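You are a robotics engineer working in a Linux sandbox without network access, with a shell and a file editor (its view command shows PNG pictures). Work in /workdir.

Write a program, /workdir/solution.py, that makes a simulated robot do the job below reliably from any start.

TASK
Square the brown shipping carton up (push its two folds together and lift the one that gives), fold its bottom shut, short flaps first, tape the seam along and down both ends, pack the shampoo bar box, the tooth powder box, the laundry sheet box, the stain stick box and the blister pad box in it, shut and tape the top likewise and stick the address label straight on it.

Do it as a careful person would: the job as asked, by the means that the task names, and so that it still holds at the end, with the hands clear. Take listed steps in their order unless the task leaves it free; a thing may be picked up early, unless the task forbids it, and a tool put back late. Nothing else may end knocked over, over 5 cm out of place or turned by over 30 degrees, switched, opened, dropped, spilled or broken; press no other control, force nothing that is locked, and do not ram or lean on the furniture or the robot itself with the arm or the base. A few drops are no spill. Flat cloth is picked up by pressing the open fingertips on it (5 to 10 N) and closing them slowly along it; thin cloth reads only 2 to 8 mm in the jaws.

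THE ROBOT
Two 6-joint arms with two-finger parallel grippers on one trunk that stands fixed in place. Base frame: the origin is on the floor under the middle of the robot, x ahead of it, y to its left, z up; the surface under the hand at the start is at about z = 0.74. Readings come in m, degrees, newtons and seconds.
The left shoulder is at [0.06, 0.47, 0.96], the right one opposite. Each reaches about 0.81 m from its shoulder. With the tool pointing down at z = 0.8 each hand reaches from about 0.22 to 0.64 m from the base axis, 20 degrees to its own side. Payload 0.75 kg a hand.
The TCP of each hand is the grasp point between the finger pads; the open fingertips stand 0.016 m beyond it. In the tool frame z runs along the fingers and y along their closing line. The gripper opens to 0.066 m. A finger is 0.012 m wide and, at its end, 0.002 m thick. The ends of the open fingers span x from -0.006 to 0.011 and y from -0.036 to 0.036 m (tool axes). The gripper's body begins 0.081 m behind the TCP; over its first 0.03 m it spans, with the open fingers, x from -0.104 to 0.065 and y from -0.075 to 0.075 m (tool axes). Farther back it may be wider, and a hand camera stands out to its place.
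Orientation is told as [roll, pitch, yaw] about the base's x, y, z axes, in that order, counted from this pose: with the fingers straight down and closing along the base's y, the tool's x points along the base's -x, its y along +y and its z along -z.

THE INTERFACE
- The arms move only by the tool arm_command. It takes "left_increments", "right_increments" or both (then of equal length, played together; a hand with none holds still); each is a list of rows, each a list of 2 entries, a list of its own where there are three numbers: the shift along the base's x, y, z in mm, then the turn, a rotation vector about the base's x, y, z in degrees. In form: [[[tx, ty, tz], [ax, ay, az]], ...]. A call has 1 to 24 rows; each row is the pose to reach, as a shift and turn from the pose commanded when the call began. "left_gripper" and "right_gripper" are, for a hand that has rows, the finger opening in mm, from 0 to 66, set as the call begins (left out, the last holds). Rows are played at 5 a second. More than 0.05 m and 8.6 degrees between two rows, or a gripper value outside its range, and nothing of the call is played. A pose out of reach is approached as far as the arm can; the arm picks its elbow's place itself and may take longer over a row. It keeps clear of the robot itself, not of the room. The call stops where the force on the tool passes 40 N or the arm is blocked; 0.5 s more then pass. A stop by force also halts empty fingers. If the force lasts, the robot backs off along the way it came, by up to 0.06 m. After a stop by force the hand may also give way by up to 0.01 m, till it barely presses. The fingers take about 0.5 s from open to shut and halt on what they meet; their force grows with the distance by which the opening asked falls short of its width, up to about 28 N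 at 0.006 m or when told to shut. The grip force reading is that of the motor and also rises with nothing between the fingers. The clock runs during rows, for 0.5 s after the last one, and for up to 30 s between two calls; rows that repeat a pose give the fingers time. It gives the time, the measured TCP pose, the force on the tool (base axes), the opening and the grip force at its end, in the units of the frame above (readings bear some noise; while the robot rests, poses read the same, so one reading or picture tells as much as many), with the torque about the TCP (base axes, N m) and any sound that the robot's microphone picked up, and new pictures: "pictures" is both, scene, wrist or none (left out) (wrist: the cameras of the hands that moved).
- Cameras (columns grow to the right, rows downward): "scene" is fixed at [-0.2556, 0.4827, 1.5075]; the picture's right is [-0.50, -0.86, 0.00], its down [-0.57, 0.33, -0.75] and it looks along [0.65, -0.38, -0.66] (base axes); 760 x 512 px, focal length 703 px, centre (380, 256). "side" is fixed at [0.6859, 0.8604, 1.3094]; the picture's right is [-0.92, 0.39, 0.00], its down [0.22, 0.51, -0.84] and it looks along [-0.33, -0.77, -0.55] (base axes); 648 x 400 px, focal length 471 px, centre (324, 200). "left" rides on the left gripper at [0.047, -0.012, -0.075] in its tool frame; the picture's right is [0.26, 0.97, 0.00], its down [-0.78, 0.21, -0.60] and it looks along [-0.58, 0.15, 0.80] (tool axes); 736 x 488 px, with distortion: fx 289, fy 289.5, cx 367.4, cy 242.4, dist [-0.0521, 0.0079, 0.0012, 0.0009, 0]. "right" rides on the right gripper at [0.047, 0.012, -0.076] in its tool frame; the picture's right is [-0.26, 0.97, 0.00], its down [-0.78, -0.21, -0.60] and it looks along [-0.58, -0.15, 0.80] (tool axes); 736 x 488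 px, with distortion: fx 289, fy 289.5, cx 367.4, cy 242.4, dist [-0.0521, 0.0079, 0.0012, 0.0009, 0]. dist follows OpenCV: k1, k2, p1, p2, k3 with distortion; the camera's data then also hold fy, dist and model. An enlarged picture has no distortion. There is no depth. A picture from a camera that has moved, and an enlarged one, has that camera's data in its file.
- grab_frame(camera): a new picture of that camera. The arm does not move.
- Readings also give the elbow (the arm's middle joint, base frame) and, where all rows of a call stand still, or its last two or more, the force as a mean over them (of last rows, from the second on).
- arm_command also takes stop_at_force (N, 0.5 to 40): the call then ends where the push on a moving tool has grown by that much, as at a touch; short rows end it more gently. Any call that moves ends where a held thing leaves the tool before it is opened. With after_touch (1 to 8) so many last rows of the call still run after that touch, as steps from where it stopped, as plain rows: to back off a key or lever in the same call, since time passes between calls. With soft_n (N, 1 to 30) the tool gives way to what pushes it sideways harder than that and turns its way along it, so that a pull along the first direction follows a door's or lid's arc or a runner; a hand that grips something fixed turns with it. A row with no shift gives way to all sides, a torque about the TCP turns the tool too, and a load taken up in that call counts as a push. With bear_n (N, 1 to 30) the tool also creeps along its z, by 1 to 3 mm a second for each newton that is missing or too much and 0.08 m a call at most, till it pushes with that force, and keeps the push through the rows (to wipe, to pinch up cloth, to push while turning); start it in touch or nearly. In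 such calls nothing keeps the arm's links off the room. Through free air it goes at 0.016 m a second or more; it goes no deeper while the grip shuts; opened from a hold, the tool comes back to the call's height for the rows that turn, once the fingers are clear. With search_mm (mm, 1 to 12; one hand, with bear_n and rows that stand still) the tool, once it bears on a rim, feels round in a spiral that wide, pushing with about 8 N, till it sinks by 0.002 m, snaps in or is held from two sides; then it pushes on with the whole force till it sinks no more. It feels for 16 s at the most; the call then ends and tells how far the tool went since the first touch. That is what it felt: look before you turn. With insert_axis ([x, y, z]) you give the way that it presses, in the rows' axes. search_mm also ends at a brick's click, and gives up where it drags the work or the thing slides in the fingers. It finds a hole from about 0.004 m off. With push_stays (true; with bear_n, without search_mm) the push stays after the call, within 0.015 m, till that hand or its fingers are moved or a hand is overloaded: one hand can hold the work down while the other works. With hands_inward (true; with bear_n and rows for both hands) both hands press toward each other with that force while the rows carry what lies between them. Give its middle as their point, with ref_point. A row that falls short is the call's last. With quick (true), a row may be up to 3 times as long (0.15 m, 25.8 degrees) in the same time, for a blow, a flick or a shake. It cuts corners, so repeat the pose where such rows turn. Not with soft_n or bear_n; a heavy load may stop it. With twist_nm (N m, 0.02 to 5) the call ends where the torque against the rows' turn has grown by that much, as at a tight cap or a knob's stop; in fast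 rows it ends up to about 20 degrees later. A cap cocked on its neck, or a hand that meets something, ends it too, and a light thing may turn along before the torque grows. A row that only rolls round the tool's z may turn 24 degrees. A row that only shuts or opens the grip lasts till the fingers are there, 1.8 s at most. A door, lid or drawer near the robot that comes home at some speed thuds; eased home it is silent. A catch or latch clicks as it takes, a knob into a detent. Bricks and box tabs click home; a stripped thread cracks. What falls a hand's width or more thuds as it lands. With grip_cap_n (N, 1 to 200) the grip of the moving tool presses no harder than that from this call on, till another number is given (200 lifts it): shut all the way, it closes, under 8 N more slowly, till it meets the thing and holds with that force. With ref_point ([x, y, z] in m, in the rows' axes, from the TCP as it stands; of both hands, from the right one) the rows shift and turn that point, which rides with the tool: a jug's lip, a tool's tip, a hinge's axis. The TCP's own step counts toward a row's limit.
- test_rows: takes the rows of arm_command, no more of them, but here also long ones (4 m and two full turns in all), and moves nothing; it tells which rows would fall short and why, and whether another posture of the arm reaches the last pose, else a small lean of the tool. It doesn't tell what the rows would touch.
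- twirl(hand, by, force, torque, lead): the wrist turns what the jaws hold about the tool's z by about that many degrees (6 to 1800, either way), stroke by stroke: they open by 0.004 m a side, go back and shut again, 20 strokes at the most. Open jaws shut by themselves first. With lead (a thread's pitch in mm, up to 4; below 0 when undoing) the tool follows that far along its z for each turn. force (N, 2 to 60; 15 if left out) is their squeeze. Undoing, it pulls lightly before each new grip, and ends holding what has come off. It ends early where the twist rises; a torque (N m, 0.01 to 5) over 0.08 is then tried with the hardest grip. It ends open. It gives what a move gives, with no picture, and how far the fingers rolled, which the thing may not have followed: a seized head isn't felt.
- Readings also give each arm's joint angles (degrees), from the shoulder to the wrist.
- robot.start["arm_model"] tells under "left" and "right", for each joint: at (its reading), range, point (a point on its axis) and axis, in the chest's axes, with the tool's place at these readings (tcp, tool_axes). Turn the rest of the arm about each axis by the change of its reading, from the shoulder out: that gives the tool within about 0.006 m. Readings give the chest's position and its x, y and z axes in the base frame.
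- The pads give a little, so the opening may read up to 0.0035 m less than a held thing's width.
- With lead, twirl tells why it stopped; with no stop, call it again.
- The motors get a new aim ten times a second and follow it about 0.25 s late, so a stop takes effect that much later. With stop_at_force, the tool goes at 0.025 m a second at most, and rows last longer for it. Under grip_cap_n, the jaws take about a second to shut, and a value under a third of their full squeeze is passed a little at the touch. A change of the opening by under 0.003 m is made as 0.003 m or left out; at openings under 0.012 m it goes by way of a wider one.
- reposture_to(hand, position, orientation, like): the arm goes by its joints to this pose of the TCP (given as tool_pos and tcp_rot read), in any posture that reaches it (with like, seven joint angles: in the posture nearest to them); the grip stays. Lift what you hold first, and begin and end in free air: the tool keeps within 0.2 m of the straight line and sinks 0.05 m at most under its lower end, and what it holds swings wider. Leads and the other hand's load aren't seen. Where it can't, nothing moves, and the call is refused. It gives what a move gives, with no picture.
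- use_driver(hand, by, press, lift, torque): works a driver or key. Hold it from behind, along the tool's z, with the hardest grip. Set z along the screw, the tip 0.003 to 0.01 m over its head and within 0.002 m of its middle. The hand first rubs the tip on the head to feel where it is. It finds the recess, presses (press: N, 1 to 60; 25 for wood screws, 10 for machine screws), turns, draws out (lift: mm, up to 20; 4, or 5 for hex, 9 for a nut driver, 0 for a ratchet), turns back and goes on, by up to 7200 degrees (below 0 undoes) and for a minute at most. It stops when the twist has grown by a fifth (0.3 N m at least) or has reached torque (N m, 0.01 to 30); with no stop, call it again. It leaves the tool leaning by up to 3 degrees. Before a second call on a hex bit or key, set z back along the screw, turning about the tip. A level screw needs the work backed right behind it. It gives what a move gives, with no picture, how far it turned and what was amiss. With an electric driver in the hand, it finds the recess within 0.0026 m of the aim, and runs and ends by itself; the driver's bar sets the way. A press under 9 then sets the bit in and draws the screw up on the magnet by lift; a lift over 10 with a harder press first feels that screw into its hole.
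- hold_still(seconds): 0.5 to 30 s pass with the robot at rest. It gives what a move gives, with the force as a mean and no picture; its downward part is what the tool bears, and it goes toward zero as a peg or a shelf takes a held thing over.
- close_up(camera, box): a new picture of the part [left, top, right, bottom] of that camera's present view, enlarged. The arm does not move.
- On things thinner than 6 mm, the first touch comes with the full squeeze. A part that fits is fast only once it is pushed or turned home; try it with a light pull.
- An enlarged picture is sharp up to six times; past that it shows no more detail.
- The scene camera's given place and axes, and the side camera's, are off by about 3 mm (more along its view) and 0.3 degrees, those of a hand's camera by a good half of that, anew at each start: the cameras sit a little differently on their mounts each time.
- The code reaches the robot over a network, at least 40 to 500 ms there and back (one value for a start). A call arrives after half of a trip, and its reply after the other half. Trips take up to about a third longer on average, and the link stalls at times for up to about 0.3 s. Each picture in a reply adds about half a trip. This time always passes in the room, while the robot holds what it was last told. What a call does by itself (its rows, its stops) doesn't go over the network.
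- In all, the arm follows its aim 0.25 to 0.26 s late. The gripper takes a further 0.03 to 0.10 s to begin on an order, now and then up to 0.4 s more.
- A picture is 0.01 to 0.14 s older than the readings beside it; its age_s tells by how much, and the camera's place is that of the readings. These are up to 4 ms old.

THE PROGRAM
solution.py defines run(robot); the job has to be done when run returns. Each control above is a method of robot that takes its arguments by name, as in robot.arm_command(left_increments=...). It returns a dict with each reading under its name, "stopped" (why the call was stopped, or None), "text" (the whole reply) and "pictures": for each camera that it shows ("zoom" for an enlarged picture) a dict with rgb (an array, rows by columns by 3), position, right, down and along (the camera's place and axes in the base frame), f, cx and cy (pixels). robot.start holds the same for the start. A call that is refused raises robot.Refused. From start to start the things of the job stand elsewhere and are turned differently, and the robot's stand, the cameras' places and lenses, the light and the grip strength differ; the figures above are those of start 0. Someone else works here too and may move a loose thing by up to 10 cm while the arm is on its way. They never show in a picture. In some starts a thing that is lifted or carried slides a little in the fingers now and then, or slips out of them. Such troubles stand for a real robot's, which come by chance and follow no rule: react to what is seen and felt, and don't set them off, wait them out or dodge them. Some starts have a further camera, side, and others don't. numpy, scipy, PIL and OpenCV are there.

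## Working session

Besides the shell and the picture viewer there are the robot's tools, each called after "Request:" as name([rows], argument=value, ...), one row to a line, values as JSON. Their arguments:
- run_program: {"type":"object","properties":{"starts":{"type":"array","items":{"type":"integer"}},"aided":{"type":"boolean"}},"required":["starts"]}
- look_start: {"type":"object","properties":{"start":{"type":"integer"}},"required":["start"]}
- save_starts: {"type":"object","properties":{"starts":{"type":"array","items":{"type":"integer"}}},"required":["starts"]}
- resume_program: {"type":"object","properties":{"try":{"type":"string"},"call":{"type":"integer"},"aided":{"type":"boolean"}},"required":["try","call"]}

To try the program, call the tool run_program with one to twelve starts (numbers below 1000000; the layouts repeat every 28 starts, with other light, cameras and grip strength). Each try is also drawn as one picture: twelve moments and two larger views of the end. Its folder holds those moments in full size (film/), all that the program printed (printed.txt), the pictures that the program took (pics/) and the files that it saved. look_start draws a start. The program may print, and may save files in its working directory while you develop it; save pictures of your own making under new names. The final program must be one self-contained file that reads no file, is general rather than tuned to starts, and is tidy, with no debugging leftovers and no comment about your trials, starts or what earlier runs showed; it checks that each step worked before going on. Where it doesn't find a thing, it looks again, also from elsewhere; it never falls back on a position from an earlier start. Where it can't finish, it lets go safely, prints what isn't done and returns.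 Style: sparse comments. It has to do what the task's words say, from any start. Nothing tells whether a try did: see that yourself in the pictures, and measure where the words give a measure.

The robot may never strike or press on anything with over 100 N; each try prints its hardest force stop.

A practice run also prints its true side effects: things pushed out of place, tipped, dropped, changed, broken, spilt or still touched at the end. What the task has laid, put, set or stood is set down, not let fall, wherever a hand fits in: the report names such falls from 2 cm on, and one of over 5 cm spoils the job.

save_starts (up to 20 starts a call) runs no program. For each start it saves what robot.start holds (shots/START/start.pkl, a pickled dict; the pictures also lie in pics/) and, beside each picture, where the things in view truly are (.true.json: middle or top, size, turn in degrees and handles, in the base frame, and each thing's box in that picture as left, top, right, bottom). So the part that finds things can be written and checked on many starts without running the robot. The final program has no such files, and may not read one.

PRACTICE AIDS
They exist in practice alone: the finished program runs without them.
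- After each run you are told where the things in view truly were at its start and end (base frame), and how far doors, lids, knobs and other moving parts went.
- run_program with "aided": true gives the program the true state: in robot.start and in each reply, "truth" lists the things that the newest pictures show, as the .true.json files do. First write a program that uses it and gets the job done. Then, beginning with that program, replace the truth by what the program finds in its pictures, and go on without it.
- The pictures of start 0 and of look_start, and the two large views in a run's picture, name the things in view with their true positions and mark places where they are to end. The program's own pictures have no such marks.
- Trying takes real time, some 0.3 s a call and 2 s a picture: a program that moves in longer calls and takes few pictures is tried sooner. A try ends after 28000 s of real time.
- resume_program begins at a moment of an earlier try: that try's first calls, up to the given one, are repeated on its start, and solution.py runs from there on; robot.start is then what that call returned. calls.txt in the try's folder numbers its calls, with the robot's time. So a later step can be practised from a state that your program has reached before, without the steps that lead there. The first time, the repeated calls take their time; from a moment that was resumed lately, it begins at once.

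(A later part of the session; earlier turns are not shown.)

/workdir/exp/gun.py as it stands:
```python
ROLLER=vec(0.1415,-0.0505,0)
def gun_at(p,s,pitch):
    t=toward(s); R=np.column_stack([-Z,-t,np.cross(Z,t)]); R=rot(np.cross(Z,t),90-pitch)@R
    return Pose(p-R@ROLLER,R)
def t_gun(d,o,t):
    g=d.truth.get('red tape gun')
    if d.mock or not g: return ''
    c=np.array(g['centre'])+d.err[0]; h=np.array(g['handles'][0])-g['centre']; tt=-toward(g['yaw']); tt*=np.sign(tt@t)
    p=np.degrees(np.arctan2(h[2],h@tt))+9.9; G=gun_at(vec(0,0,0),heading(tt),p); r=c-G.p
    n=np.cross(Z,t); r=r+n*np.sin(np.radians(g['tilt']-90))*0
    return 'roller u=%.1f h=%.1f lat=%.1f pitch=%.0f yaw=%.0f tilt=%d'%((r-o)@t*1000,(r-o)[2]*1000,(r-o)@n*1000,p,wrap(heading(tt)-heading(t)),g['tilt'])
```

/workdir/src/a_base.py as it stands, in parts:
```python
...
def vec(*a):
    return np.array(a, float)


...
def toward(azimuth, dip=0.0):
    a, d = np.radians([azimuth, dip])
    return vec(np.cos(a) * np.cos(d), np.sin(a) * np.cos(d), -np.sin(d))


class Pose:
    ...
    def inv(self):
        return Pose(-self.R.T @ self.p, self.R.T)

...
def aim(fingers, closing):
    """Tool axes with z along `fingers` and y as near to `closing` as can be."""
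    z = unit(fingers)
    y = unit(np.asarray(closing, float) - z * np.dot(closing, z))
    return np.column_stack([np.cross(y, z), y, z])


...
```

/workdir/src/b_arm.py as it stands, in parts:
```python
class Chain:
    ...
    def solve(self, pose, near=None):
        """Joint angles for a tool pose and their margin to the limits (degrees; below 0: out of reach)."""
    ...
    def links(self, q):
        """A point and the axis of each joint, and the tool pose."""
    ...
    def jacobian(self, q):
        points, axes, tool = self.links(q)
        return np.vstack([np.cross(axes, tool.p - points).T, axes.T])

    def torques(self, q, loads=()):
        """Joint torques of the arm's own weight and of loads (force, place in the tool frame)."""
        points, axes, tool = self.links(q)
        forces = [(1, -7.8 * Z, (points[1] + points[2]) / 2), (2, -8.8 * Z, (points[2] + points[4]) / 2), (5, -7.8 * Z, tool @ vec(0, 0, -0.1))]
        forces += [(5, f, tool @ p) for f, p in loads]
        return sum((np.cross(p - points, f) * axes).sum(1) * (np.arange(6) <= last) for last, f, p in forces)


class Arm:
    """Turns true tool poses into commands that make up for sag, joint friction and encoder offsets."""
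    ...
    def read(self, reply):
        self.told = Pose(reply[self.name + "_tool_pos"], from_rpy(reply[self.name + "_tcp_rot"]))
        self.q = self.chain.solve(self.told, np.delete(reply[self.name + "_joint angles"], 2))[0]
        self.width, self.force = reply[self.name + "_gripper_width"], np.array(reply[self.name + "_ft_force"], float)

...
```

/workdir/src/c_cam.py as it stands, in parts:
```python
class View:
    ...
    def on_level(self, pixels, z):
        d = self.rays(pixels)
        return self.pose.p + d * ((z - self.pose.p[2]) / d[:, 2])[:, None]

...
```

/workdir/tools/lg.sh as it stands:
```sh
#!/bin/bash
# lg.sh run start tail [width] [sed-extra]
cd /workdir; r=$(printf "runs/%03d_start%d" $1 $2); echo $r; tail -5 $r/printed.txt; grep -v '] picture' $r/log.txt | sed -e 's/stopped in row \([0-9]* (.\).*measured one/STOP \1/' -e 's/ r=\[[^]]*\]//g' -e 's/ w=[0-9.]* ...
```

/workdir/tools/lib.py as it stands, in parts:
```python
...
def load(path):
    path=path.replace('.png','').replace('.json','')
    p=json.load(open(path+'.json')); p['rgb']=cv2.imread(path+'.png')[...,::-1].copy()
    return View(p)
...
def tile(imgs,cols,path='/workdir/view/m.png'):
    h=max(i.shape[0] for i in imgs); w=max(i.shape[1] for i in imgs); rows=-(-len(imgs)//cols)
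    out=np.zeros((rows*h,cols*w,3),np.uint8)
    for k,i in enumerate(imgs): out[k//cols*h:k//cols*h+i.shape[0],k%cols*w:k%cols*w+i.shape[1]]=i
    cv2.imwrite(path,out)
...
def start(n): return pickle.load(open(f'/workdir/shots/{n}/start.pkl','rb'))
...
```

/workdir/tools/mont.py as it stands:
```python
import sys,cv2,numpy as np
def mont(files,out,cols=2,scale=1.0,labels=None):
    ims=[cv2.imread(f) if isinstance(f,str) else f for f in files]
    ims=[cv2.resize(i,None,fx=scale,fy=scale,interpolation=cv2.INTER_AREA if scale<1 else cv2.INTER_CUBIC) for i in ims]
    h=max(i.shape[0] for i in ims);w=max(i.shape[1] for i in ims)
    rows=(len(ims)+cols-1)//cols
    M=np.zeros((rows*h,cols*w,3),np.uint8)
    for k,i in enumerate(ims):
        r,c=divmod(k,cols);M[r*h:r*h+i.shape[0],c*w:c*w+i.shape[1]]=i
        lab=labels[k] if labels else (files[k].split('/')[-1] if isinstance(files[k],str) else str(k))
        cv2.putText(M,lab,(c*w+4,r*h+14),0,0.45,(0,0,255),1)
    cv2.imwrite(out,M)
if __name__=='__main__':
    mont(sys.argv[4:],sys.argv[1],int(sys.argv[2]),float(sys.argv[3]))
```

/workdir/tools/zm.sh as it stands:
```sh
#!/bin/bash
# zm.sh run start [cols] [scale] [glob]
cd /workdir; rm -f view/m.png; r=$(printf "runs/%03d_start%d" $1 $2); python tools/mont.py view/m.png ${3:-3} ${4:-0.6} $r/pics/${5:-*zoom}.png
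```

```bash
cd /workdir && tools/lg.sh 32 9 52 200 "s/# bbf.*C=/C=/"; tools/zm.sh 32 9 5 0.5
```

```text
runs/032_start9
carton [396.1, -22.8, 875.5] yaw -32.2 z [ 0. -0. 1.] th 90.0 parts 9 res 1.6 bbf=90.2 fbf=90.1 ftf=1.7 lbf=90.0 lw=90.0 rbf=90.0 C=[350, -96, 876]/-32/90
[166] lift t=261.1 | r [308 30 1146] d=[-1.6 -0.4 -3.0] F=[0 2 -1] C=[350 -96 876]/-32/90
roller u=43.0 h=96.0 lat=3.3 pitch=25 yaw=0 tilt=90
[167] lift t=262.6 | r [309 30 1164] d=[-1.2 -0.4 -0.5] F=[-1 -14 -9] C=[350 -96 876]/-32/90 || heard: snap
roller u=43.3 h=112.8 lat=3.3 pitch=25 yaw=0 tilt=91
[168] lift t=264.2 | r [309 30 1188] d=[-1.2 0.2 -0.9] F=[-2 -14 -9] C=[350 -96 876]/-32/90
roller u=44.0 h=137.6 lat=2.4 pitch=25 yaw=0 tilt=91
[169] t=268.9 | l [425 36 973] d=[-1.1 2.6 0.0] F=[-8 6 -1] C=[351 -102 876]/-32/90
[170] t=270.6 | l [426 35 943] d=[-0.2 1.8 0.3] F=[1 0 3] C=[351 -102 876]/-32/90
[171] hold t=272.4 | l [427 33 949] d=[0.8 -0.5 6.7] F=[1 -1 16] C=[351 -102 876]/-32/90
[172] drag t=275.1 | l [412 -35 949] d=[0.9 1.4 6.1] F=[-8 9 12] C=[350 -109 876]/-32/90
carton [395.6, -35.5, 875.2] yaw -31.9 z [0. 0. 1.] th 90.0 parts 9 res 1.8 bbf=90.3 fbf=90.3 ftf=1.7 lbf=90.0 lw=90.0 rbf=90.0 C=[350, -109, 876]/-32/90
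[175] beside t=279.0 | r [582 -153 1072] d=[0.3 -0.6 -3.0] F=[-11 -4 -7] C=[350 -110 876]/-32/90
[176] t=280.3 STOP 1 (r | r [585 -149 1042] d=[-0.0 -0.0 -0.0] F=[7 3 0] C=[350 -110 876]/-32/90
[177] touch t=281.7 STOP 4 (r | r [581 -144 1013] d=[-0.0 -0.0 -0.0] F=[3 1 -4] C=[351 -109 876]/-32/90
roller u=-21.6 h=-121.3 lat=33.0 pitch=102 yaw=24 tilt=85
[178] press 3 t=283.1 | r [575 -138 1008] d=[-5.2 5.9 -4.8] F=[23 8 0] C=[349 -108 876]/-31/90
roller u=-13.8 h=-126.2 lat=32.8 pitch=102 yaw=26 tilt=85
[179] press 5 t=284.6 | r [565 -126 1015] d=[-15.4 18.6 1.8] F=[-4 -2 -8] C=[334 -100 876]/-30/90
roller u=4.0 h=-119.3 lat=24.1 pitch=102 yaw=24 tilt=86
[180] press 7 t=286.0 | r [559 -118 1011] d=[-21.7 26.8 -2.0] F=[6 2 -5] C=[323 -94 876]/-29/90
roller u=18.6 h=-121.5 lat=21.0 pitch=103 yaw=24 tilt=86
[181] up t=289.9 | r [537 -112 1092] d=[-20.3 25.3 -3.2] F=[9 5 -4] C=[313 -89 876]/-28/90
roller u=36.4 h=-45.5 lat=-6.9 pitch=99 yaw=3 tilt=90
[182] up t=291.6 | r [532 -112 1108] d=[-25.5 25.4 -7.5] F=[5 2 -8] C=[308 -87 876]/-28/90
roller u=41.8 h=-31.5 lat=-2.3 pitch=99 yaw=3 tilt=90
[183] up t=293.4 | r [523 -118 1127] d=[-34.4 19.4 -8.5] F=[3 1 -6] C=[305 -85 876]/-28/90
roller u=42.4 h=-13.7 lat=2.7 pitch=98 yaw=-0 tilt=91
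[185] edge t=298.3 | r [498 -94 1134] d=[-1.6 7.7 -26.2] F=[18 13 5] C=[306 -85 876]/-28/90
roller u=11.3 h=-20.5 lat=-15.4 pitch=83 yaw=-28 tilt=86
[187] top t=302.8 | r [397 -38 1128] d=[10.1 -7.1 -26.1] F=[12 9 0] C=[283 -69 876]/-32/90
roller u=60.9 h=-18.5 lat=10.9 pitch=64 yaw=-10 tilt=86
[188] top t=306.9 | r [297 23 1128] d=[18.3 -12.2 -8.2] F=[4 -15 -5] C=[276 -64 876]/-33/90
roller u=113.0 h=12.8 lat=19.8 pitch=45 yaw=-9 tilt=81
[190] top t=311.2 | r [168 96 1100] d=[-7.5 -3.5 -9.3] F=[2 -13 -4] C=[276 -65 876]/-33/90
roller u=228.0 h=12.8 lat=31.8 pitch=34 yaw=-9 tilt=76
[192] edge t=316.1 | r [169 98 1057] d=[38.0 -29.3 -5.1] F=[2 -11 -2] C=[276 -64 876]/-33/90
roller u=198.0 h=14.1 lat=44.1 pitch=22 yaw=-11 tilt=85
[194] down t=318.5 | r [167 107 1035] d=[37.7 -21.7 6.8] F=[0 2 7] C=[276 -64 876]/-33/90
roller u=193.1 h=13.4 lat=34.7 pitch=16 yaw=-9 tilt=84
[195] down t=320.4 | r [166 113 1014] d=[37.3 -16.3 5.0] F=[2 -10 4] C=[276 -64 876]/-33/90
roller u=190.2 h=12.4 lat=41.9 pitch=11 yaw=-13 tilt=70
[196] down t=322.1 | r [166 116 998] d=[37.5 -13.3 9.3] F=[2 -6 6] C=[276 -64 876]/-33/90
roller u=188.0 h=11.8 lat=45.8 pitch=7 yaw=-15 tilt=65
roller u=188.0 h=11.8 lat=45.8 pitch=7 yaw=-15 tilt=65
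[198] off t=324.3 | r [121 116 1006] d=[10.2 -24.6 12.1] F=[2 0 0] C=[275 -64 876]/-33/90
roller u=227.3 h=11.2 lat=58.5 pitch=9 yaw=-12 tilt=65
[200] away t=327.4 | r [103 93 1068] d=[19.7 -64.8 -21.8] F=[0 4 -8] C=[276 -64 876]/-33/90
roller u=250.9 h=20.8 lat=91.3 pitch=23 yaw=-11 tilt=87
```

View /workdir/view/m.png

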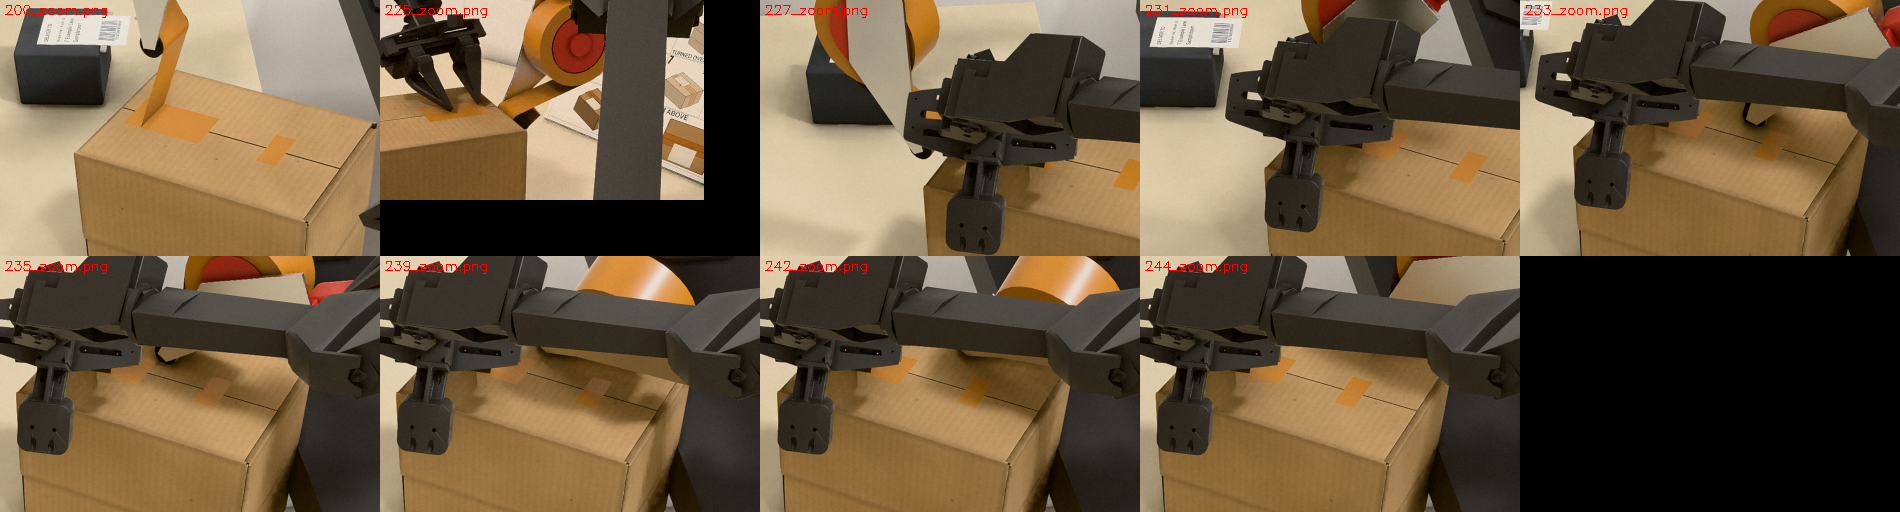

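```bash
cd /workdir && cat > tools/felt.py <<'EOF'
exec(open('/workdir/tools/lib.py').read()); exec(open('/workdir/exp/gun.py').read())
def back(v):
    if isinstance(v, tuple): return Pose(v[1], v[2]) if v[0] == 'Pose' else np.array(v[1])
    if isinstance(v, dict): return {k: back(x) for k, x in v.items()}
    return [back(x) for x in v] if isinstance(v, list) else v
def felt(a,point):
    off=a.q+a.drift*0-a.chain.solve(a.sent,a.q)[0]-a.drift
    weight=a.chain.torques(a.q,a.load)
    band=(a.FRICTION+a.LOADED_FRICTION*np.abs(weight))/a.SAG
    tau=off/a.SAG-weight
    pts,ax,tool=a.chain.links(a.q); J=np.cross(ax,tool@point-pts)
    W=1/(band+0.05)
    return -np.linalg.solve((J*W[:,None]**2).T@J+np.eye(3)/15**2,(J*W[:,None]**2).T@tau),tau,band
g=Pose([-0.075,-0.019,-0.003],aim(vec(np.cos(np.radians(31)),0,-np.sin(np.radians(31))),-Y))
for run in map(int,sys.argv[1:]):
    d=glob.glob('/workdir/runs/%03d_*'%run)[0]; st=pickle.load(open(d+'/states.pkl','rb')); rec=pickle.load(open(d+'/rec.pkl','rb'))
    A=Arm('right',start(9)); last=max(st); 
    ks=[i for i,r in enumerate(rec) if r[0]=='arm_command']; n0=last-ks[-1]
    for n,s in st.items():
        r=rec[n-n0][2]
        if 'right_increments' not in rec[n-n0][1]: continue
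        vars(A).update(back(s['arms']['right'])); A.read(r)
        F,tau,band=felt(A,g.inv()@ROLLER); t=toward(148)
        print(n,'push',A.push@t,A.push[2],'felt t %.1f n %.1f z %.1f'%(F@t,F@np.cross(Z,t),F[2]),tau,r.get('heard'),r['right_ft_force'])
    print(band)
EOF
python tools/felt.py 30 31 32 | cut -c1-170
```

```text
121 push 0.0 0.0 felt t -2.9 n -7.9 z -10.2 [-0.04 -2.04 -5.19  0.23  2.08  0.07] None [-3.4, -0.2, -4.3]
122 push 0.0 0.0 felt t -3.3 n -9.2 z -13.0 [ 0.06 -4.29 -9.92  0.06  2.56  0.38] None [0.0, 0.6, -1.3]
123 push 0.0 0.0 felt t -1.2 n -4.3 z -10.0 [-0.38  5.83  0.22  0.93  0.63  0.33] None [17.9, 10.1, 4.2]
125 push 0.0 0.0 felt t 0.7 n 1.7 z -0.4 [-0.23  5.19  2.3   0.89 -0.7  -0.33] None [16.7, 11.9, 3.6]
126 push 3.9997493875733006 0.0 felt t 2.6 n 1.8 z 6.5 [-1.15  4.93  0.06 -0.84 -0.25 -0.71] None [14.3, 9.1, 2.8]
129 push 3.9997493875733006 0.0 felt t 3.1 n 6.1 z 9.4 [-0.75 -9.64  8.68 -0.34 -1.69 -0.77] None [-4.6, -4.4, -8.0]
131 push -3.7660900893695713e-16 -5.0 felt t 1.5 n 3.6 z 9.0 [-0.34  4.75  1.1   1.   -0.48 -0.16] None [12.9, 13.4, 3.8]
133 push -3.7660900893695713e-16 -5.0 felt t 1.1 n 3.8 z 4.5 [-0.23 -8.15 -0.3   0.68 -1.17  0.04] None [0.5, -0.5, -0.5]
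135 push 0.0 0.0 felt t 1.3 n 4.8 z 9.5 [-0.29 -7.53  5.39  0.71 -0.76  0.59] None [-6.5, -11.5, -12.1]
[0.18 6.44 3.07 0.35 0.51 0.14]
142 push 0.0 0.0 felt t 0.2 n 2.2 z 3.5 [ 0.22  1.76  2.21  0.6  -0.52 -0.2 ] None [9.7, 13.8, 7.0]
144 push 0.0 -12.0 felt t -0.9 n -0.6 z -25.9 [  0.63 -16.09  -3.99  -1.14  -3.05  -1.01] rip [2.4, 4.4, 13.5]
146 push 0.0 -12.0 felt t 1.9 n 0.3 z -23.5 [-0.8  -8.66 -0.67 -1.23 -3.39 -2.32] rip [5.3, 4.2, 7.3]
151 push 0.0 -7.0 felt t 0.2 n -2.1 z -3.2 [-0.16 -7.19  0.35  0.04  0.06 -0.88] None [0.1, -13.0, -4.8]
153 push 0.0 -7.0 felt t 0.4 n 1.1 z -1.3 [ -0.23 -10.77   5.81   0.03  -0.96  -0.63] None [2.1, -16.7, -2.0]
155 push 0.0 -7.0 felt t -1.0 n -3.6 z -5.7 [ 0.28  3.58 -0.73 -0.5   0.73 -1.29] snap, rip [-0.7, 16.8, -2.6]
158 push 0.0 -7.0 felt t -0.1 n 2.4 z -8.0 [  0.38 -10.71   5.74  -1.1   -1.97  -0.39] rip [-5.5, -9.7, -5.1]
160 push 0.0 0.0 felt t -0.1 n 0.9 z 4.6 [ 0.15  6.47 -2.6   0.75  0.32  0.2 ] None [2.4, 4.8, -4.7]
[0.18 6.57 2.96 0.35 0.51 0.14]
166 push 0.0 0.0 felt t 0.2 n 0.5 z 4.5 [-0.09 -7.5  -0.73  1.58 -0.18  0.34] None [-0.3, 2.0, -1.1]
167 push 0.0 0.0 felt t 0.4 n 1.0 z 3.9 [-0.09 -6.83  2.05  0.39  0.28  0.98] snap [-1.3, -13.5, -8.9]
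168 push 0.0 0.0 felt t 1.2 n 4.8 z 5.0 [-0.08 -8.38  6.35  0.15 -0.94  1.4 ] None [-2.0, -14.0, -9.2]
175 push 0.0 0.0 felt t -1.2 n -3.0 z -0.2 [ 0.09 -3.14 -2.3  -0.37  1.24  0.2 ] None [-10.6, -3.6, -7.0]
176 push 0.0 0.0 felt t -0.3 n -0.8 z -0.2 [ 0.    0.62 -1.43 -0.04  0.37 -0.  ] None [7.3, 2.8, -0.4]
177 push 0.0 0.0 felt t -0.2 n -0.7 z -0.1 [ 0.    0.44 -1.04 -0.04  0.3  -0.01] None [2.6, 1.2, -3.5]
178 push 2.9999923303029954 0.0 felt t 2.1 n 0.3 z 5.2 [-1.13  7.97  1.71 -0.7  -0.16 -0.95] None [23.2, 7.6, 0.2]
179 push 4.999987217171659 0.0 felt t -0.1 n -4.2 z -0.0 [-0.55  5.74 -5.01 -0.91  1.57  0.03] None [-3.7, -2.4, -8.2]
180 push 6.999982104040322 0.0 felt t 1.6 n 1.0 z 3.3 [-0.73  3.78  2.16 -0.47 -0.48 -0.56] None [5.5, 2.4, -5.0]
181 push 6.999982104040322 0.0 felt t 1.1 n -1.9 z -0.5 [-0.91  9.36  2.52  0.13  0.62 -0.47] None [9.1, 4.8, -3.5]
182 push 6.999982104040322 0.0 felt t 2.6 n 7.3 z 7.4 [-0.67  2.43 19.94  0.04 -2.77 -1.  ] None [4.9, 2.1, -8.2]
183 push 6.999982104040322 0.0 felt t 4.1 n 14.3 z 13.2 [-0.69 -7.36 33.07 -0.09 -5.29 -1.55] None [3.0, 1.0, -5.6]
185 push 1.9999948868686637 -12.0 felt t 0.8 n -0.0 z -3.1 [-0.64  6.82  3.73  0.74 -0.4   0.04] None [17.9, 12.8, 5.1]
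187 push 1.9999948868686637 -12.0 felt t 6.2 n 4.4 z 10.9 [-2.91  4.16  7.92 -0.99 -1.32 -0.93] None [12.5, 9.4, 0.1]
188 push 1.9999948868686637 -12.0 felt t 7.5 n 2.6 z -9.0 [ -3.82 -14.83  18.71  -2.6   -2.93  -3.04] None [3.9, -14.7, -5.1]
190 push 1.9999948868686637 -12.0 felt t -1.5 n 18.5 z 12.6 [ -0.66 -34.    55.53   0.63  -7.48   1.58] None [1.8, -12.8, -4.0]
192 push -6.999982104040323 -2.0 felt t -0.4 n 17.9 z 20.1 [ -0.36 -38.6   66.84   2.01  -5.98   3.9 ] None [1.7, -11.3, -1.6]
194 push -6.999982104040323 -2.0 felt t -0.2 n 9.5 z -0.8 [ -0.14 -34.77  52.91  -0.99  -4.48  -0.03] None [-0.1, 2.2, 6.8]
195 push -6.999982104040323 -2.0 felt t -0.1 n 8.5 z -5.8 [ -0.17 -32.5   51.87  -1.53  -4.86  -1.35] None [1.8, -10.3, 4.1]
196 push -6.999982104040323 -2.0 felt t 0.5 n 1.2 z -15.7 [ -0.25 -30.19  41.93  -1.83  -3.27  -4.09] None [1.5, -5.6, 5.6]
198 push 0.0 0.0 felt t -0.3 n 10.6 z -1.9 [ -0.52 -32.31  70.58  -0.89  -6.12  -1.03] None [1.6, -0.2, 0.4]
200 push 0.0 0.0 felt t -1.1 n 15.0 z 27.0 [ -0.53 -16.74  53.18   3.07  -3.43   5.61] None [0.0, 3.5, -8.0]
[0.18 7.25 2.94 0.35 0.51 0.14]
```

```bash
cd /workdir && python - <<'EOF'
s=open('tools/felt.py').read()
s=s.replace("tau=off/a.SAG-weight","tau=a.chain.jacobian(a.q).T@np.r_[a.force,a.torque]-(weight-a.chain.torques(a.q))")
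s=s.replace("A.read(r)","A.read(r); A.torque=r['right_ft_torque']")
open('tools/felt.py','w').write(s)
EOF
python tools/felt.py 30 31 32 | cut -c1-140 | sed 's/push \([-0-9]*\.[0-9]\)[0-9e-]*/push \1/'
```

```text
121 push 0.0 0.0 felt t -1.9 n -0.2 z 0.5 [ 1.09 -0.22  0.13  0.37  0.43  0.03] None [-3.4, -0.2, -4.3]
122 push 0.0 0.0 felt t -0.4 n 0.6 z 0.5 [ 0.35 -1.03 -0.65  0.18 -0.07 -0.02] None [0.0, 0.6, -1.3]
123 push 0.0 0.0 felt t 4.5 n 6.8 z -8.6 [-1.26 -1.31 -4.24  0.03 -4.1   0.03] None [17.9, 10.1, 4.2]
125 push 0.0 0.0 felt t 3.4 n 7.9 z -5.8 [-0.57 -0.9  -4.33  0.25 -4.01  0.08] None [16.7, 11.9, 3.6]
126 push 3.9 0.0 felt t 4.1 n 6.8 z -3.6 [-1.23 -1.04 -3.79 -0.43 -3.44 -0.16] None [14.3, 9.1, 2.8]
129 push 3.9 0.0 felt t -0.1 n -2.6 z 2.8 [-0.33  1.19  1.36 -0.42  1.28 -0.1 ] None [-4.6, -4.4, -8.0]
131 push -3.7 -5.0 felt t 2.5 n 9.3 z 0.3 [ 0.03 -0.48 -3.84 -0.13 -3.65  0.03] None [12.9, 13.4, 3.8]
133 push -3.7 -5.0 felt t 0.7 n 1.2 z -0.3 [-0.26 -1.82 -1.28 -0.27 -0.44 -0.  ] None [0.5, -0.5, -0.5]
135 push 0.0 0.0 felt t 0.4 n -5.8 z 5.7 [-0.86  1.77  3.43  0.31  2.94  0.09] None [-6.5, -11.5, -12.1]
[0.18 6.44 3.07 0.35 0.51 0.14]
142 push 0.0 0.0 felt t -0.5 n 6.8 z -8.6 [ 1.25 -2.31 -4.71  0.16 -3.66 -0.03] None [9.7, 13.8, 7.0]
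144 push 0.0 -12.0 felt t -0.6 n 2.0 z -17.6 [ 0.65 -8.73 -7.02 -0.8  -2.86 -0.27] rip [2.4, 4.4, 13.5]
146 push 0.0 -12.0 felt t 2.0 n 3.4 z -10.2 [-0.8  -5.   -4.77 -1.41 -2.48 -0.41] rip [5.3, 4.2, 7.3]
151 push 0.0 -7.0 felt t 4.5 n -4.4 z 2.4 [-2.63 -0.81  1.71 -0.37  2.43 -0.21] None [0.1, -13.0, -4.8]
153 push 0.0 -7.0 felt t 6.0 n -6.0 z 0.1 [-3.3  -1.34  0.87 -0.47  3.24 -0.22] None [2.1, -16.7, -2.0]
155 push 0.0 -7.0 felt t -5.6 n 5.5 z -3.6 [ 3.41  0.65 -2.02 -1.07 -2.87 -0.29] snap, rip [-0.7, 16.8, -2.6]
158 push 0.0 -7.0 felt t 0.3 n -5.0 z -1.1 [-0.66 -1.14  1.43 -0.39  1.92 -0.14] rip [-5.5, -9.7, -5.1]
160 push 0.0 0.0 felt t -0.7 n 1.6 z 0.8 [ 0.56  2.28  0.86  0.61 -0.51 -0.01] None [2.4, 4.8, -4.7]
[0.18 6.57 2.96 0.35 0.51 0.14]
166 push 0.0 0.0 felt t -0.8 n 0.7 z -0.5 [ 0.54 -0.85 -0.83 -0.06 -0.31  0.06] None [-0.3, 2.0, -1.1]
167 push 0.0 0.0 felt t 3.6 n -5.4 z 3.7 [-2.65  0.16  2.11  0.46  2.66  0.05] snap [-1.3, -13.5, -8.9]
168 push 0.0 0.0 felt t 3.2 n -5.8 z 3.7 [-2.5  -0.17  1.74  0.24  2.86  0.1 ] None [-2.0, -14.0, -9.2]
175 push 0.0 0.0 felt t -3.6 n -3.3 z 4.1 [1.37 0.69 1.58 0.18 2.16 0.02] None [-10.6, -3.6, -7.0]
176 push 0.0 0.0 felt t 2.3 n 2.5 z -3.5 [-0.78 -0.97 -1.43  0.15 -1.51  0.04] None [7.3, 2.8, -0.4]
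177 push 0.0 0.0 felt t 0.6 n 0.9 z -0.6 [-0.18  0.3  -0.18  0.02 -0.47  0.01] None [2.6, 1.2, -3.5]
178 push 2.9 0.0 felt t 9.3 n 7.5 z -7.8 [-3.81 -0.76 -3.73 -0.83 -4.79 -0.07] None [23.2, 7.6, 0.2]
179 push 4.9 0.0 felt t -0.7 n -2.2 z 2.3 [ 0.05  2.47  1.94 -0.48  0.97 -0.07] None [-3.7, -2.4, -8.2]
180 push 6.9 0.0 felt t 2.1 n 2.3 z 0.2 [-0.83  1.15 -0.24 -0.45 -1.24 -0.07] None [5.5, 2.4, -5.0]
181 push 6.9 0.0 felt t 2.6 n 3.9 z -1.2 [-0.97  1.43 -0.53 -0.31 -1.95 -0.05] None [9.1, 4.8, -3.5]
182 push 6.9 0.0 felt t 1.9 n 1.4 z 1.0 [-0.92  3.41  1.29 -0.86 -0.8  -0.03] None [4.9, 2.1, -8.2]
183 push 6.9 0.0 felt t 1.4 n 0.8 z -0.3 [-0.66  1.64  0.53 -0.42 -0.55 -0.03] None [3.0, 1.0, -5.6]
185 push 1.9 -12.0 felt t 4.2 n 8.9 z -7.5 [-1.12 -0.96 -4.01 -0.08 -4.51  0.03] None [17.9, 12.8, 5.1]
187 push 1.9 -12.0 felt t 5.5 n 8.4 z 4.8 [-2.27  0.35 -2.85 -1.44 -2.94 -0.2 ] None [12.5, 9.4, 0.1]
188 push 1.9 -12.0 felt t 9.5 n -3.4 z 4.3 [-5.15 -0.96  1.99 -2.43  2.63 -0.67] None [3.9, -14.7, -5.1]
190 push 1.9 -12.0 felt t 4.9 n -4.3 z 0.4 [-2.25 -0.97  0.86 -1.04  2.44 -0.37] None [1.8, -12.8, -4.0]
192 push -6.9 -2.0 felt t 4.3 n -3.6 z -0.4 [-2.15 -1.75  0.13 -0.95  2.1  -0.25] None [1.7, -11.3, -1.6]
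194 push -6.9 -2.0 felt t -0.4 n 0.6 z -9.5 [ 0.22 -4.42 -1.69 -2.81 -0.21 -0.89] None [-0.1, 2.2, 6.8]
195 push -6.9 -2.0 felt t 3.8 n -3.6 z -7.5 [-1.95 -3.55 -0.42 -2.73  2.03 -1.01] None [1.8, -10.3, 4.1]
196 push -6.9 -2.0 felt t 3.0 n -2.9 z -9.4 [-1.5  -3.69 -0.58 -2.94  1.55 -1.3 ] None [1.5, -5.6, 5.6]
198 push 0.0 0.0 felt t 1.5 n -0.7 z -6.5 [-0.74 -0.96  0.2  -1.72  0.29 -1.04] None [1.6, -0.2, 0.4]
200 push 0.0 0.0 felt t -0.9 n 1.2 z 2.4 [ 0.34  2.58  0.89  1.05 -0.8   0.11] None [0.0, 3.5, -8.0]
[0.18 7.25 2.94 0.35 0.51 0.14]
```

```bash
cd /workdir && python - <<'EOF'
s=open('tools/felt.py').read()
i=s.index("        F,tau,band")
s=s[:i]+'''        P=A.pose; t=toward(148); nn=np.cross(Z,t); M=np.array(A.torque); w=np.cross(P.R@(g.inv()@vec(0.02,0,0)),-3.4*Z); arm=P.R@(g.inv()@ROLLER)
        print(n,'push %.0f %.0f'%(A.push@t,A.push[2]),'Mn %.2f Mt %.2f Mz %.2f'%((M-w)@nn,(M-w)@t,M[2]),'lever t %.2f z %.2f'%(arm@t,arm[2]),r.get('heard'),'F t %.0f n %.0f z %.0f'%(A.force@t,A.force@nn,A.force[2]+3.4),'w %.1f'%(A.width*1000))
'''
open('tools/felt.py','w').write(s)
EOF
python tools/felt.py 30 31 32 | cut -c1-140 | head -31
```

```text
121 push 0 0 Mn 0.06 Mt -0.12 Mz -0.04 lever t -0.02 z -0.22 None F t 3 n 2 z -1 w 21.7
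122 push 0 0 Mn -0.04 Mt 0.18 Mz 0.06 lever t 0.01 z -0.22 None F t 0 n -1 z 2 w 21.7
123 push 0 0 Mn -0.18 Mt 0.11 Mz 0.10 lever t 0.01 z -0.22 None F t -10 n -18 z 8 w 21.7
125 push 0 0 Mn -0.20 Mt 0.13 Mz 0.05 lever t 0.01 z -0.22 None F t -8 n -19 z 7 w 21.7
126 push 4 0 Mn 0.27 Mt 0.19 Mz 0.02 lever t 0.01 z -0.22 None F t -7 n -15 z 6 w 21.7
129 push 4 0 Mn 0.35 Mt -0.17 Mz -0.09 lever t 0.01 z -0.22 None F t 2 n 6 z -5 w 21.7
131 push -0 -5 Mn -0.18 Mt 0.18 Mz 0.03 lever t -0.06 z -0.21 None F t -4 n -18 z 7 w 21.7
133 push -0 -5 Mn -0.03 Mt -0.18 Mz 0.13 lever t -0.08 z -0.20 None F t -1 n 0 z 3 w 21.7
135 push 0 0 Mn -0.01 Mt -0.22 Mz 0.01 lever t -0.08 z -0.20 None F t -1 n 13 z -9 w 21.7
142 push 0 0 Mn -0.07 Mt 0.29 Mz 0.01 lever t -0.04 z -0.21 None F t -1 n -17 z 10 w 21.7
144 push 0 -12 Mn 0.57 Mt -0.04 Mz -0.02 lever t -0.05 z -0.21 rip F t 0 n -5 z 17 w 21.7
146 push 0 -12 Mn 0.76 Mt -0.20 Mz 0.09 lever t -0.05 z -0.21 rip F t -2 n -6 z 11 w 22.3
151 push 0 -7 Mn 0.19 Mt -0.06 Mz 0.24 lever t -0.14 z -0.16 None F t -7 n 11 z -1 w 22.5
153 push 0 -7 Mn 0.25 Mt 0.05 Mz 0.17 lever t -0.20 z -0.09 None F t -11 n 13 z 1 w 22.3
155 push 0 -7 Mn 0.49 Mt 0.14 Mz -0.20 lever t -0.20 z -0.09 snap, rip F t 9 n -14 z 1 w 22.3
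158 push 0 -7 Mn 0.41 Mt -0.18 Mz 0.01 lever t -0.08 z -0.20 rip F t -0 n 11 z -2 w 22.3
160 push 0 0 Mn -0.20 Mt 0.21 Mz 0.07 lever t -0.08 z -0.20 None F t 1 n -5 z -1 w 21.7
166 push 0 0 Mn -0.22 Mt 0.13 Mz -0.12 lever t -0.18 z -0.12 None F t 1 n -2 z 2 w 21.7
167 push 0 0 Mn -0.00 Mt -0.16 Mz 0.16 lever t -0.18 z -0.12 snap F t -6 n 12 z -6 w 21.7
168 push 0 0 Mn 0.02 Mt -0.20 Mz 0.09 lever t -0.18 z -0.12 None F t -6 n 13 z -6 w 21.7
175 push 0 0 Mn 0.13 Mt -0.09 Mz -0.12 lever t 0.06 z -0.21 None F t 7 n 9 z -4 w 21.9
176 push 0 0 Mn -0.19 Mt 0.06 Mz 0.10 lever t 0.06 z -0.21 None F t -5 n -6 z 3 w 21.9
177 push 0 0 Mn -0.07 Mt 0.03 Mz 0.04 lever t 0.07 z -0.21 None F t -2 n -2 z -0 w 21.9
178 push 3 0 Mn 0.18 Mt 0.17 Mz 0.03 lever t 0.07 z -0.21 None F t -16 n -19 z 4 w 21.7
179 push 5 0 Mn 0.15 Mt -0.10 Mz -0.02 lever t 0.07 z -0.21 None F t 2 n 4 z -5 w 21.7
180 push 7 0 Mn 0.23 Mt -0.09 Mz -0.06 lever t 0.07 z -0.20 None F t -3 n -5 z -2 w 21.7
181 push 7 0 Mn 0.01 Mt -0.11 Mz 0.04 lever t 0.06 z -0.21 None F t -5 n -9 z -0 w 21.7
182 push 7 0 Mn 0.21 Mt -0.16 Mz -0.13 lever t 0.06 z -0.21 None F t -3 n -4 z -5 w 21.7
183 push 7 0 Mn 0.08 Mt -0.16 Mz -0.05 lever t 0.06 z -0.21 None F t -2 n -2 z -2 w 21.7
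185 push 2 -12 Mn -0.15 Mt 0.11 Mz 0.07 lever t 0.01 z -0.22 None F t -8 n -20 z 8 w 21.7
187 push 2 -12 Mn 0.45 Mt -0.08 Mz 0.03 lever t -0.05 z -0.21 None F t -6 n -15 z 4 w 22.2
```

```bash
cd /workdir && python - <<'EOF'
exec(open('/workdir/tools/lib.py').read())
v=load('/workdir/shots/0/pics/000_side.png')
print(v.on_level([[512,112],[498,108],[527,110],[490,118],[535,115]],0.84))
ims=[cv2.resize(cv2.imread(f'/workdir/shots/{n}/pics/000_{c}.png'),(570,384)) for n,c in((10,'scene'),(16,'scene'),(25,'scene'),(11,'scene'),(21,'side'),(7,'side'))]
tile(ims,3)
EOF
cat tools/layouts2.py | head -20; python tools/layouts2.py | cut -c1-200
```

```text
[[-0.19  0.02  0.84]
 [-0.18 -0.02  0.84]
 [-0.24  0.02  0.84]
 [-0.11  0.02  0.84]
 [-0.23  0.05  0.84]]
import json,pickle,glob,numpy as np
for s in range(28):
    th={}
    for f in glob.glob(f'shots/{s}/pics/*.true.json'):
        for t in json.load(open(f))['things']: th[t['name']]=t
    st=pickle.load(open(f'shots/{s}/start.pkl','rb'))
    def g(n):
        t=th.get(n)
        return '-' if t is None else '%.2f,%.2f,%d'%(*t.get('centre',t.get('top'))[:2],t['yaw'])
    print(s,'cart',g('brown shipping carton'),'in',g('brown shipping carton inside'),'lab',g('address label'),'gun',g('red tape gun'),'|',*[g(n+' box') for n in('shampoo bar','tooth powder','laundry sheet','stain stick','blister pad')], st['chest position'], st['arm_model']['left']['point'][1])
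    for n in th:
        if not any(k in n for k in('carton','box','label','gun')): print('   other',th[n])
    if s==10: print(th['red tape gun'])
0 cart 0.45,0.08,-99 in 0.41,0.09,-99 lab 0.52,-0.45,-78 gun - | 0.27,0.30,-28 0.38,0.28,-41 0.29,0.47,-89 0.49,0.27,-157 0.45,0.44,-33 [0.0, 0.0001, 0.96] [0.06, 0.47, 0.0]
1 cart 0.32,-0.01,-84 in 0.28,-0.01,-84 lab 0.60,-0.46,-121 gun - | 0.30,0.20,100 0.36,0.37,18 0.51,0.34,149 0.24,0.33,-129 0.56,0.14,-24 [-0.0001, -0.0, 0.9599] [0.06, 0.47, 0.0]
2 cart 0.35,0.09,-91 in 0.31,0.10,-91 lab 0.47,-0.44,-114 gun - | 0.27,0.51,117 0.45,0.50,-16 0.39,0.30,-120 0.58,0.13,-32 0.54,0.40,-84 [0.0002, -0.0001, 0.9599] [0.06, 0.47, 0.0]
3 cart 0.45,0.06,-90 in 0.41,0.06,-90 lab 0.56,-0.48,-90 gun - | 0.35,0.23,-109 0.53,0.41,-146 0.35,0.42,-60 0.68,0.29,-68 0.68,0.18,-123 [-0.0, -0.0001, 0.9599] [0.06, 0.47, 0.0]
4 cart 0.45,0.06,-90 in 0.41,0.06,-90 lab 0.56,-0.48,-90 gun - | 0.35,0.21,-172 0.34,0.33,2 0.43,0.35,-107 0.54,0.24,175 0.66,0.20,-173 [0.0, 0.0001, 0.96] [0.06, 0.47, 0.0]
5 cart 0.36,0.04,-93 in 0.32,0.04,-93 lab 0.63,-0.49,-102 gun - | 0.39,0.43,-22 0.27,0.45,14 0.36,0.31,123 0.64,0.08,31 0.55,0.20,-8 [0.0002, 0.0, 0.9597] [0.06, 0.47, 0.0]
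6 cart 0.49,0.00,-115 in 0.45,0.02,-115 lab 0.47,-0.58,-62 gun - | 0.57,0.21,-156 0.32,0.42,122 0.28,0.14,169 0.57,0.35,71 0.41,0.30,90 [-0.0, -0.0, 0.96] [0.06, 0.47, 0.0]
7 cart - in 0.33,-0.01,10 lab 0.44,-0.46,-128 gun - | 0.35,0.50,-129 0.27,0.27,21 0.39,0.35,-87 0.47,0.29,-97 0.51,0.46,89 [-0.0, -0.0001, 0.96] [0.06, 0.47, 0.0]
8 cart 0.44,0.15,-113 in 0.40,0.17,-113 lab 0.47,-0.41,-109 gun - | 0.27,0.35,-158 0.36,0.50,77 0.47,0.39,-105 0.63,0.14,-147 0.57,0.44,-170 [0.0, 0.0, 0.96] [0.06, 0.47, 0.0]
9 cart 0.45,0.09,-94 in 0.40,0.10,-94 lab 0.54,-0.46,-97 gun - | 0.37,0.38,-178 0.51,0.36,-23 0.60,0.47,5 0.55,0.56,-170 0.73,0.31,-6 [0.0001, 0.0, 0.96] [0.06, 0.47, 0.0]
10 cart 0.45,0.20,-91 in 0.41,0.21,-91 lab 0.50,-0.35,-122 gun 0.49,-0.16,17 | 0.41,0.45,90 0.31,0.41,48 0.52,0.57,-46 0.65,0.42,-125 0.55,0.44,-83 [0.0001, -0.0001, 0.96] [0.06, 0.47, 0.0]
{'name': 'red tape gun', 'centre': [0.491, -0.158, 0.769], 'size': [0.307, 0.125, 0.058], 'yaw': 17.0, 'tilt': 0, 'foot_top_z': [0.74, 0.798], 'handles': [[0.406, -0.201, 0.769]]}
11 cart 0.50,0.15,-90 in 0.46,0.15,-90 lab 0.61,-0.38,-90 gun 0.52,-0.24,10 | 0.36,0.34,88 0.38,0.53,-56 0.48,0.38,-88 0.60,0.41,93 0.73,0.41,-45 [-0.0, 0.0001, 0.9602] [0.06, 0.47, 0.0]
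12 cart 0.46,0.10,-92 in 0.42,0.10,-92 lab 0.61,-0.43,-90 gun - | 0.57,0.35,-37 0.42,0.40,-170 0.71,0.35,110 0.66,0.18,49 0.61,0.45,-45 [0.0, -0.0, 0.96] [0.06, 0.47, 0.0]
13 cart 0.40,-0.13,-59 in 0.36,-0.16,-59 lab 0.68,-0.55,-89 gun 0.46,-0.54,12 | 0.32,0.05,86 0.43,0.08,149 0.46,0.38,138 0.53,0.17,-19 0.66,-0.16,-106 [0.0, 0.0001, 0.9601] [0.06, 0.47, 0.0]
14 cart 0.37,0.06,-94 in 0.33,0.06,-94 lab 0.50,-0.50,-112 gun - | 0.43,0.24,29 0.24,0.39,-124 0.60,0.07,-116 0.42,0.42,128 0.58,0.26,100 [0.0, -0.0, 0.9599] [0.06, 0.47, 0.0]
15 cart 0.44,0.22,-89 in 0.39,0.22,-89 lab 0.68,-0.31,-81 gun - | 0.63,0.49,-11 0.49,0.57,104 0.38,0.47,158 0.65,0.15,90 0.70,0.35,129 [0.0, -0.0, 0.9601] [0.06, 0.47, 0.0]
16 cart 0.39,0.21,-78 in 0.34,0.20,-78 lab 0.47,-0.35,-79 gun - | 0.26,0.38,-14 0.36,0.59,81 0.48,0.54,62 0.37,0.47,58 0.60,0.23,137 [-0.0002, -0.0001, 0.96] [0.06, 0.47, 0.0]
17 cart 0.29,0.07,-90 in 0.25,0.07,-90 lab 0.53,-0.46,-69 gun - | 0.39,0.48,154 0.26,0.48,-83 0.32,0.31,-169 0.58,0.35,-153 0.56,0.07,-122 [-0.0002, -0.0001, 0.9601] [0.06, 0.47, 0.0]
18 cart 0.38,0.01,-64 in 0.34,-0.01,-64 lab 0.55,-0.49,-86 gun - | 0.35,0.30,-47 0.35,0.44,129 0.48,0.44,-145 0.48,0.27,171 0.62,0.26,-43 [-0.0001, 0.0001, 0.9602] [0.06, 0.47, 0.0]
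19 cart 0.50,0.20,-87 in 0.45,0.19,-87 lab 0.54,-0.40,-77 gun - | 0.44,0.38,-67 0.46,0.59,-41 0.70,0.46,101 0.71,0.18,-135 0.59,0.40,-60 [-0.0002, 0.0002, 0.9601] [0.06, 0.47, 0.0]
20 cart 0.45,0.15,-79 in 0.40,0.15,-79 lab 0.39,-0.39,-116 gun - | 0.38,0.40,177 0.28,0.37,128 0.40,0.50,143 0.68,0.21,96 0.62,0.36,-146 [0.0003, 0.0001, 0.9602] [0.06, 0.47, 0.0]
21 cart 0.43,0.18,-86 in 0.39,0.18,-86 lab 0.64,-0.37,-74 gun - | 0.39,0.42,-93 0.41,0.58,-131 0.57,0.41,-89 0.69,0.47,-165 0.70,0.26,68 [0.0001, -0.0001, 0.96] [0.06, 0.47, 0.0]
22 cart 0.40,0.04,-86 in 0.36,0.04,-86 lab 0.56,-0.48,-90 gun - | 0.34,0.30,49 0.33,0.45,85 0.43,0.28,-88 0.67,0.17,108 0.57,0.31,-175 [-0.0, 0.0001, 0.96] [0.06, 0.47, 0.0]
23 cart 0.49,0.14,-91 in 0.45,0.14,-91 lab 0.43,-0.47,-82 gun 0.44,-0.28,-3 | 0.30,0.20,-110 0.34,0.46,-67 0.44,0.52,105 0.64,0.31,14 0.39,0.32,166 [-0.0001, -0.0, 0.96] [0.06, 0.47, 0.0]
24 cart 0.40,0.06,-90 in 0.36,0.06,-90 lab 0.51,-0.48,-90 gun 0.42,-0.34,10 | 0.27,0.31,33 0.50,0.24,34 0.58,0.37,-21 0.44,0.41,2 0.60,-0.06,166 [0.0001, -0.0, 0.9598] [0.06, 0.47, 0.0]
25 cart 0.45,0.15,-90 in 0.41,0.15,-90 lab 0.56,-0.38,-90 gun - | 0.41,0.39,78 0.63,0.40,109 0.67,0.18,175 0.62,0.05,87 0.68,0.30,-1 [0.0001, 0.0, 0.9598] [0.06, 0.47, 0.0]
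26 cart 0.42,0.14,-96 in 0.38,0.15,-96 lab 0.65,-0.30,-75 gun - | 0.50,0.54,-27 0.39,0.50,83 0.30,0.35,-26 0.45,0.38,-91 0.56,0.41,50 [-0.0001, 0.0001, 0.96] [0.06, 0.47, 0.0]
27 cart 0.42,0.16,-113 in 0.38,0.18,-113 lab 0.45,-0.39,-83 gun 0.49,-0.17,23 | 0.47,0.63,33 0.33,0.61,56 0.29,0.40,141 0.52,0.40,-81 0.52,0.54,-90 [0.0001, 0.0001, 0.9602] [0.06, 0.47, 0.0]
```

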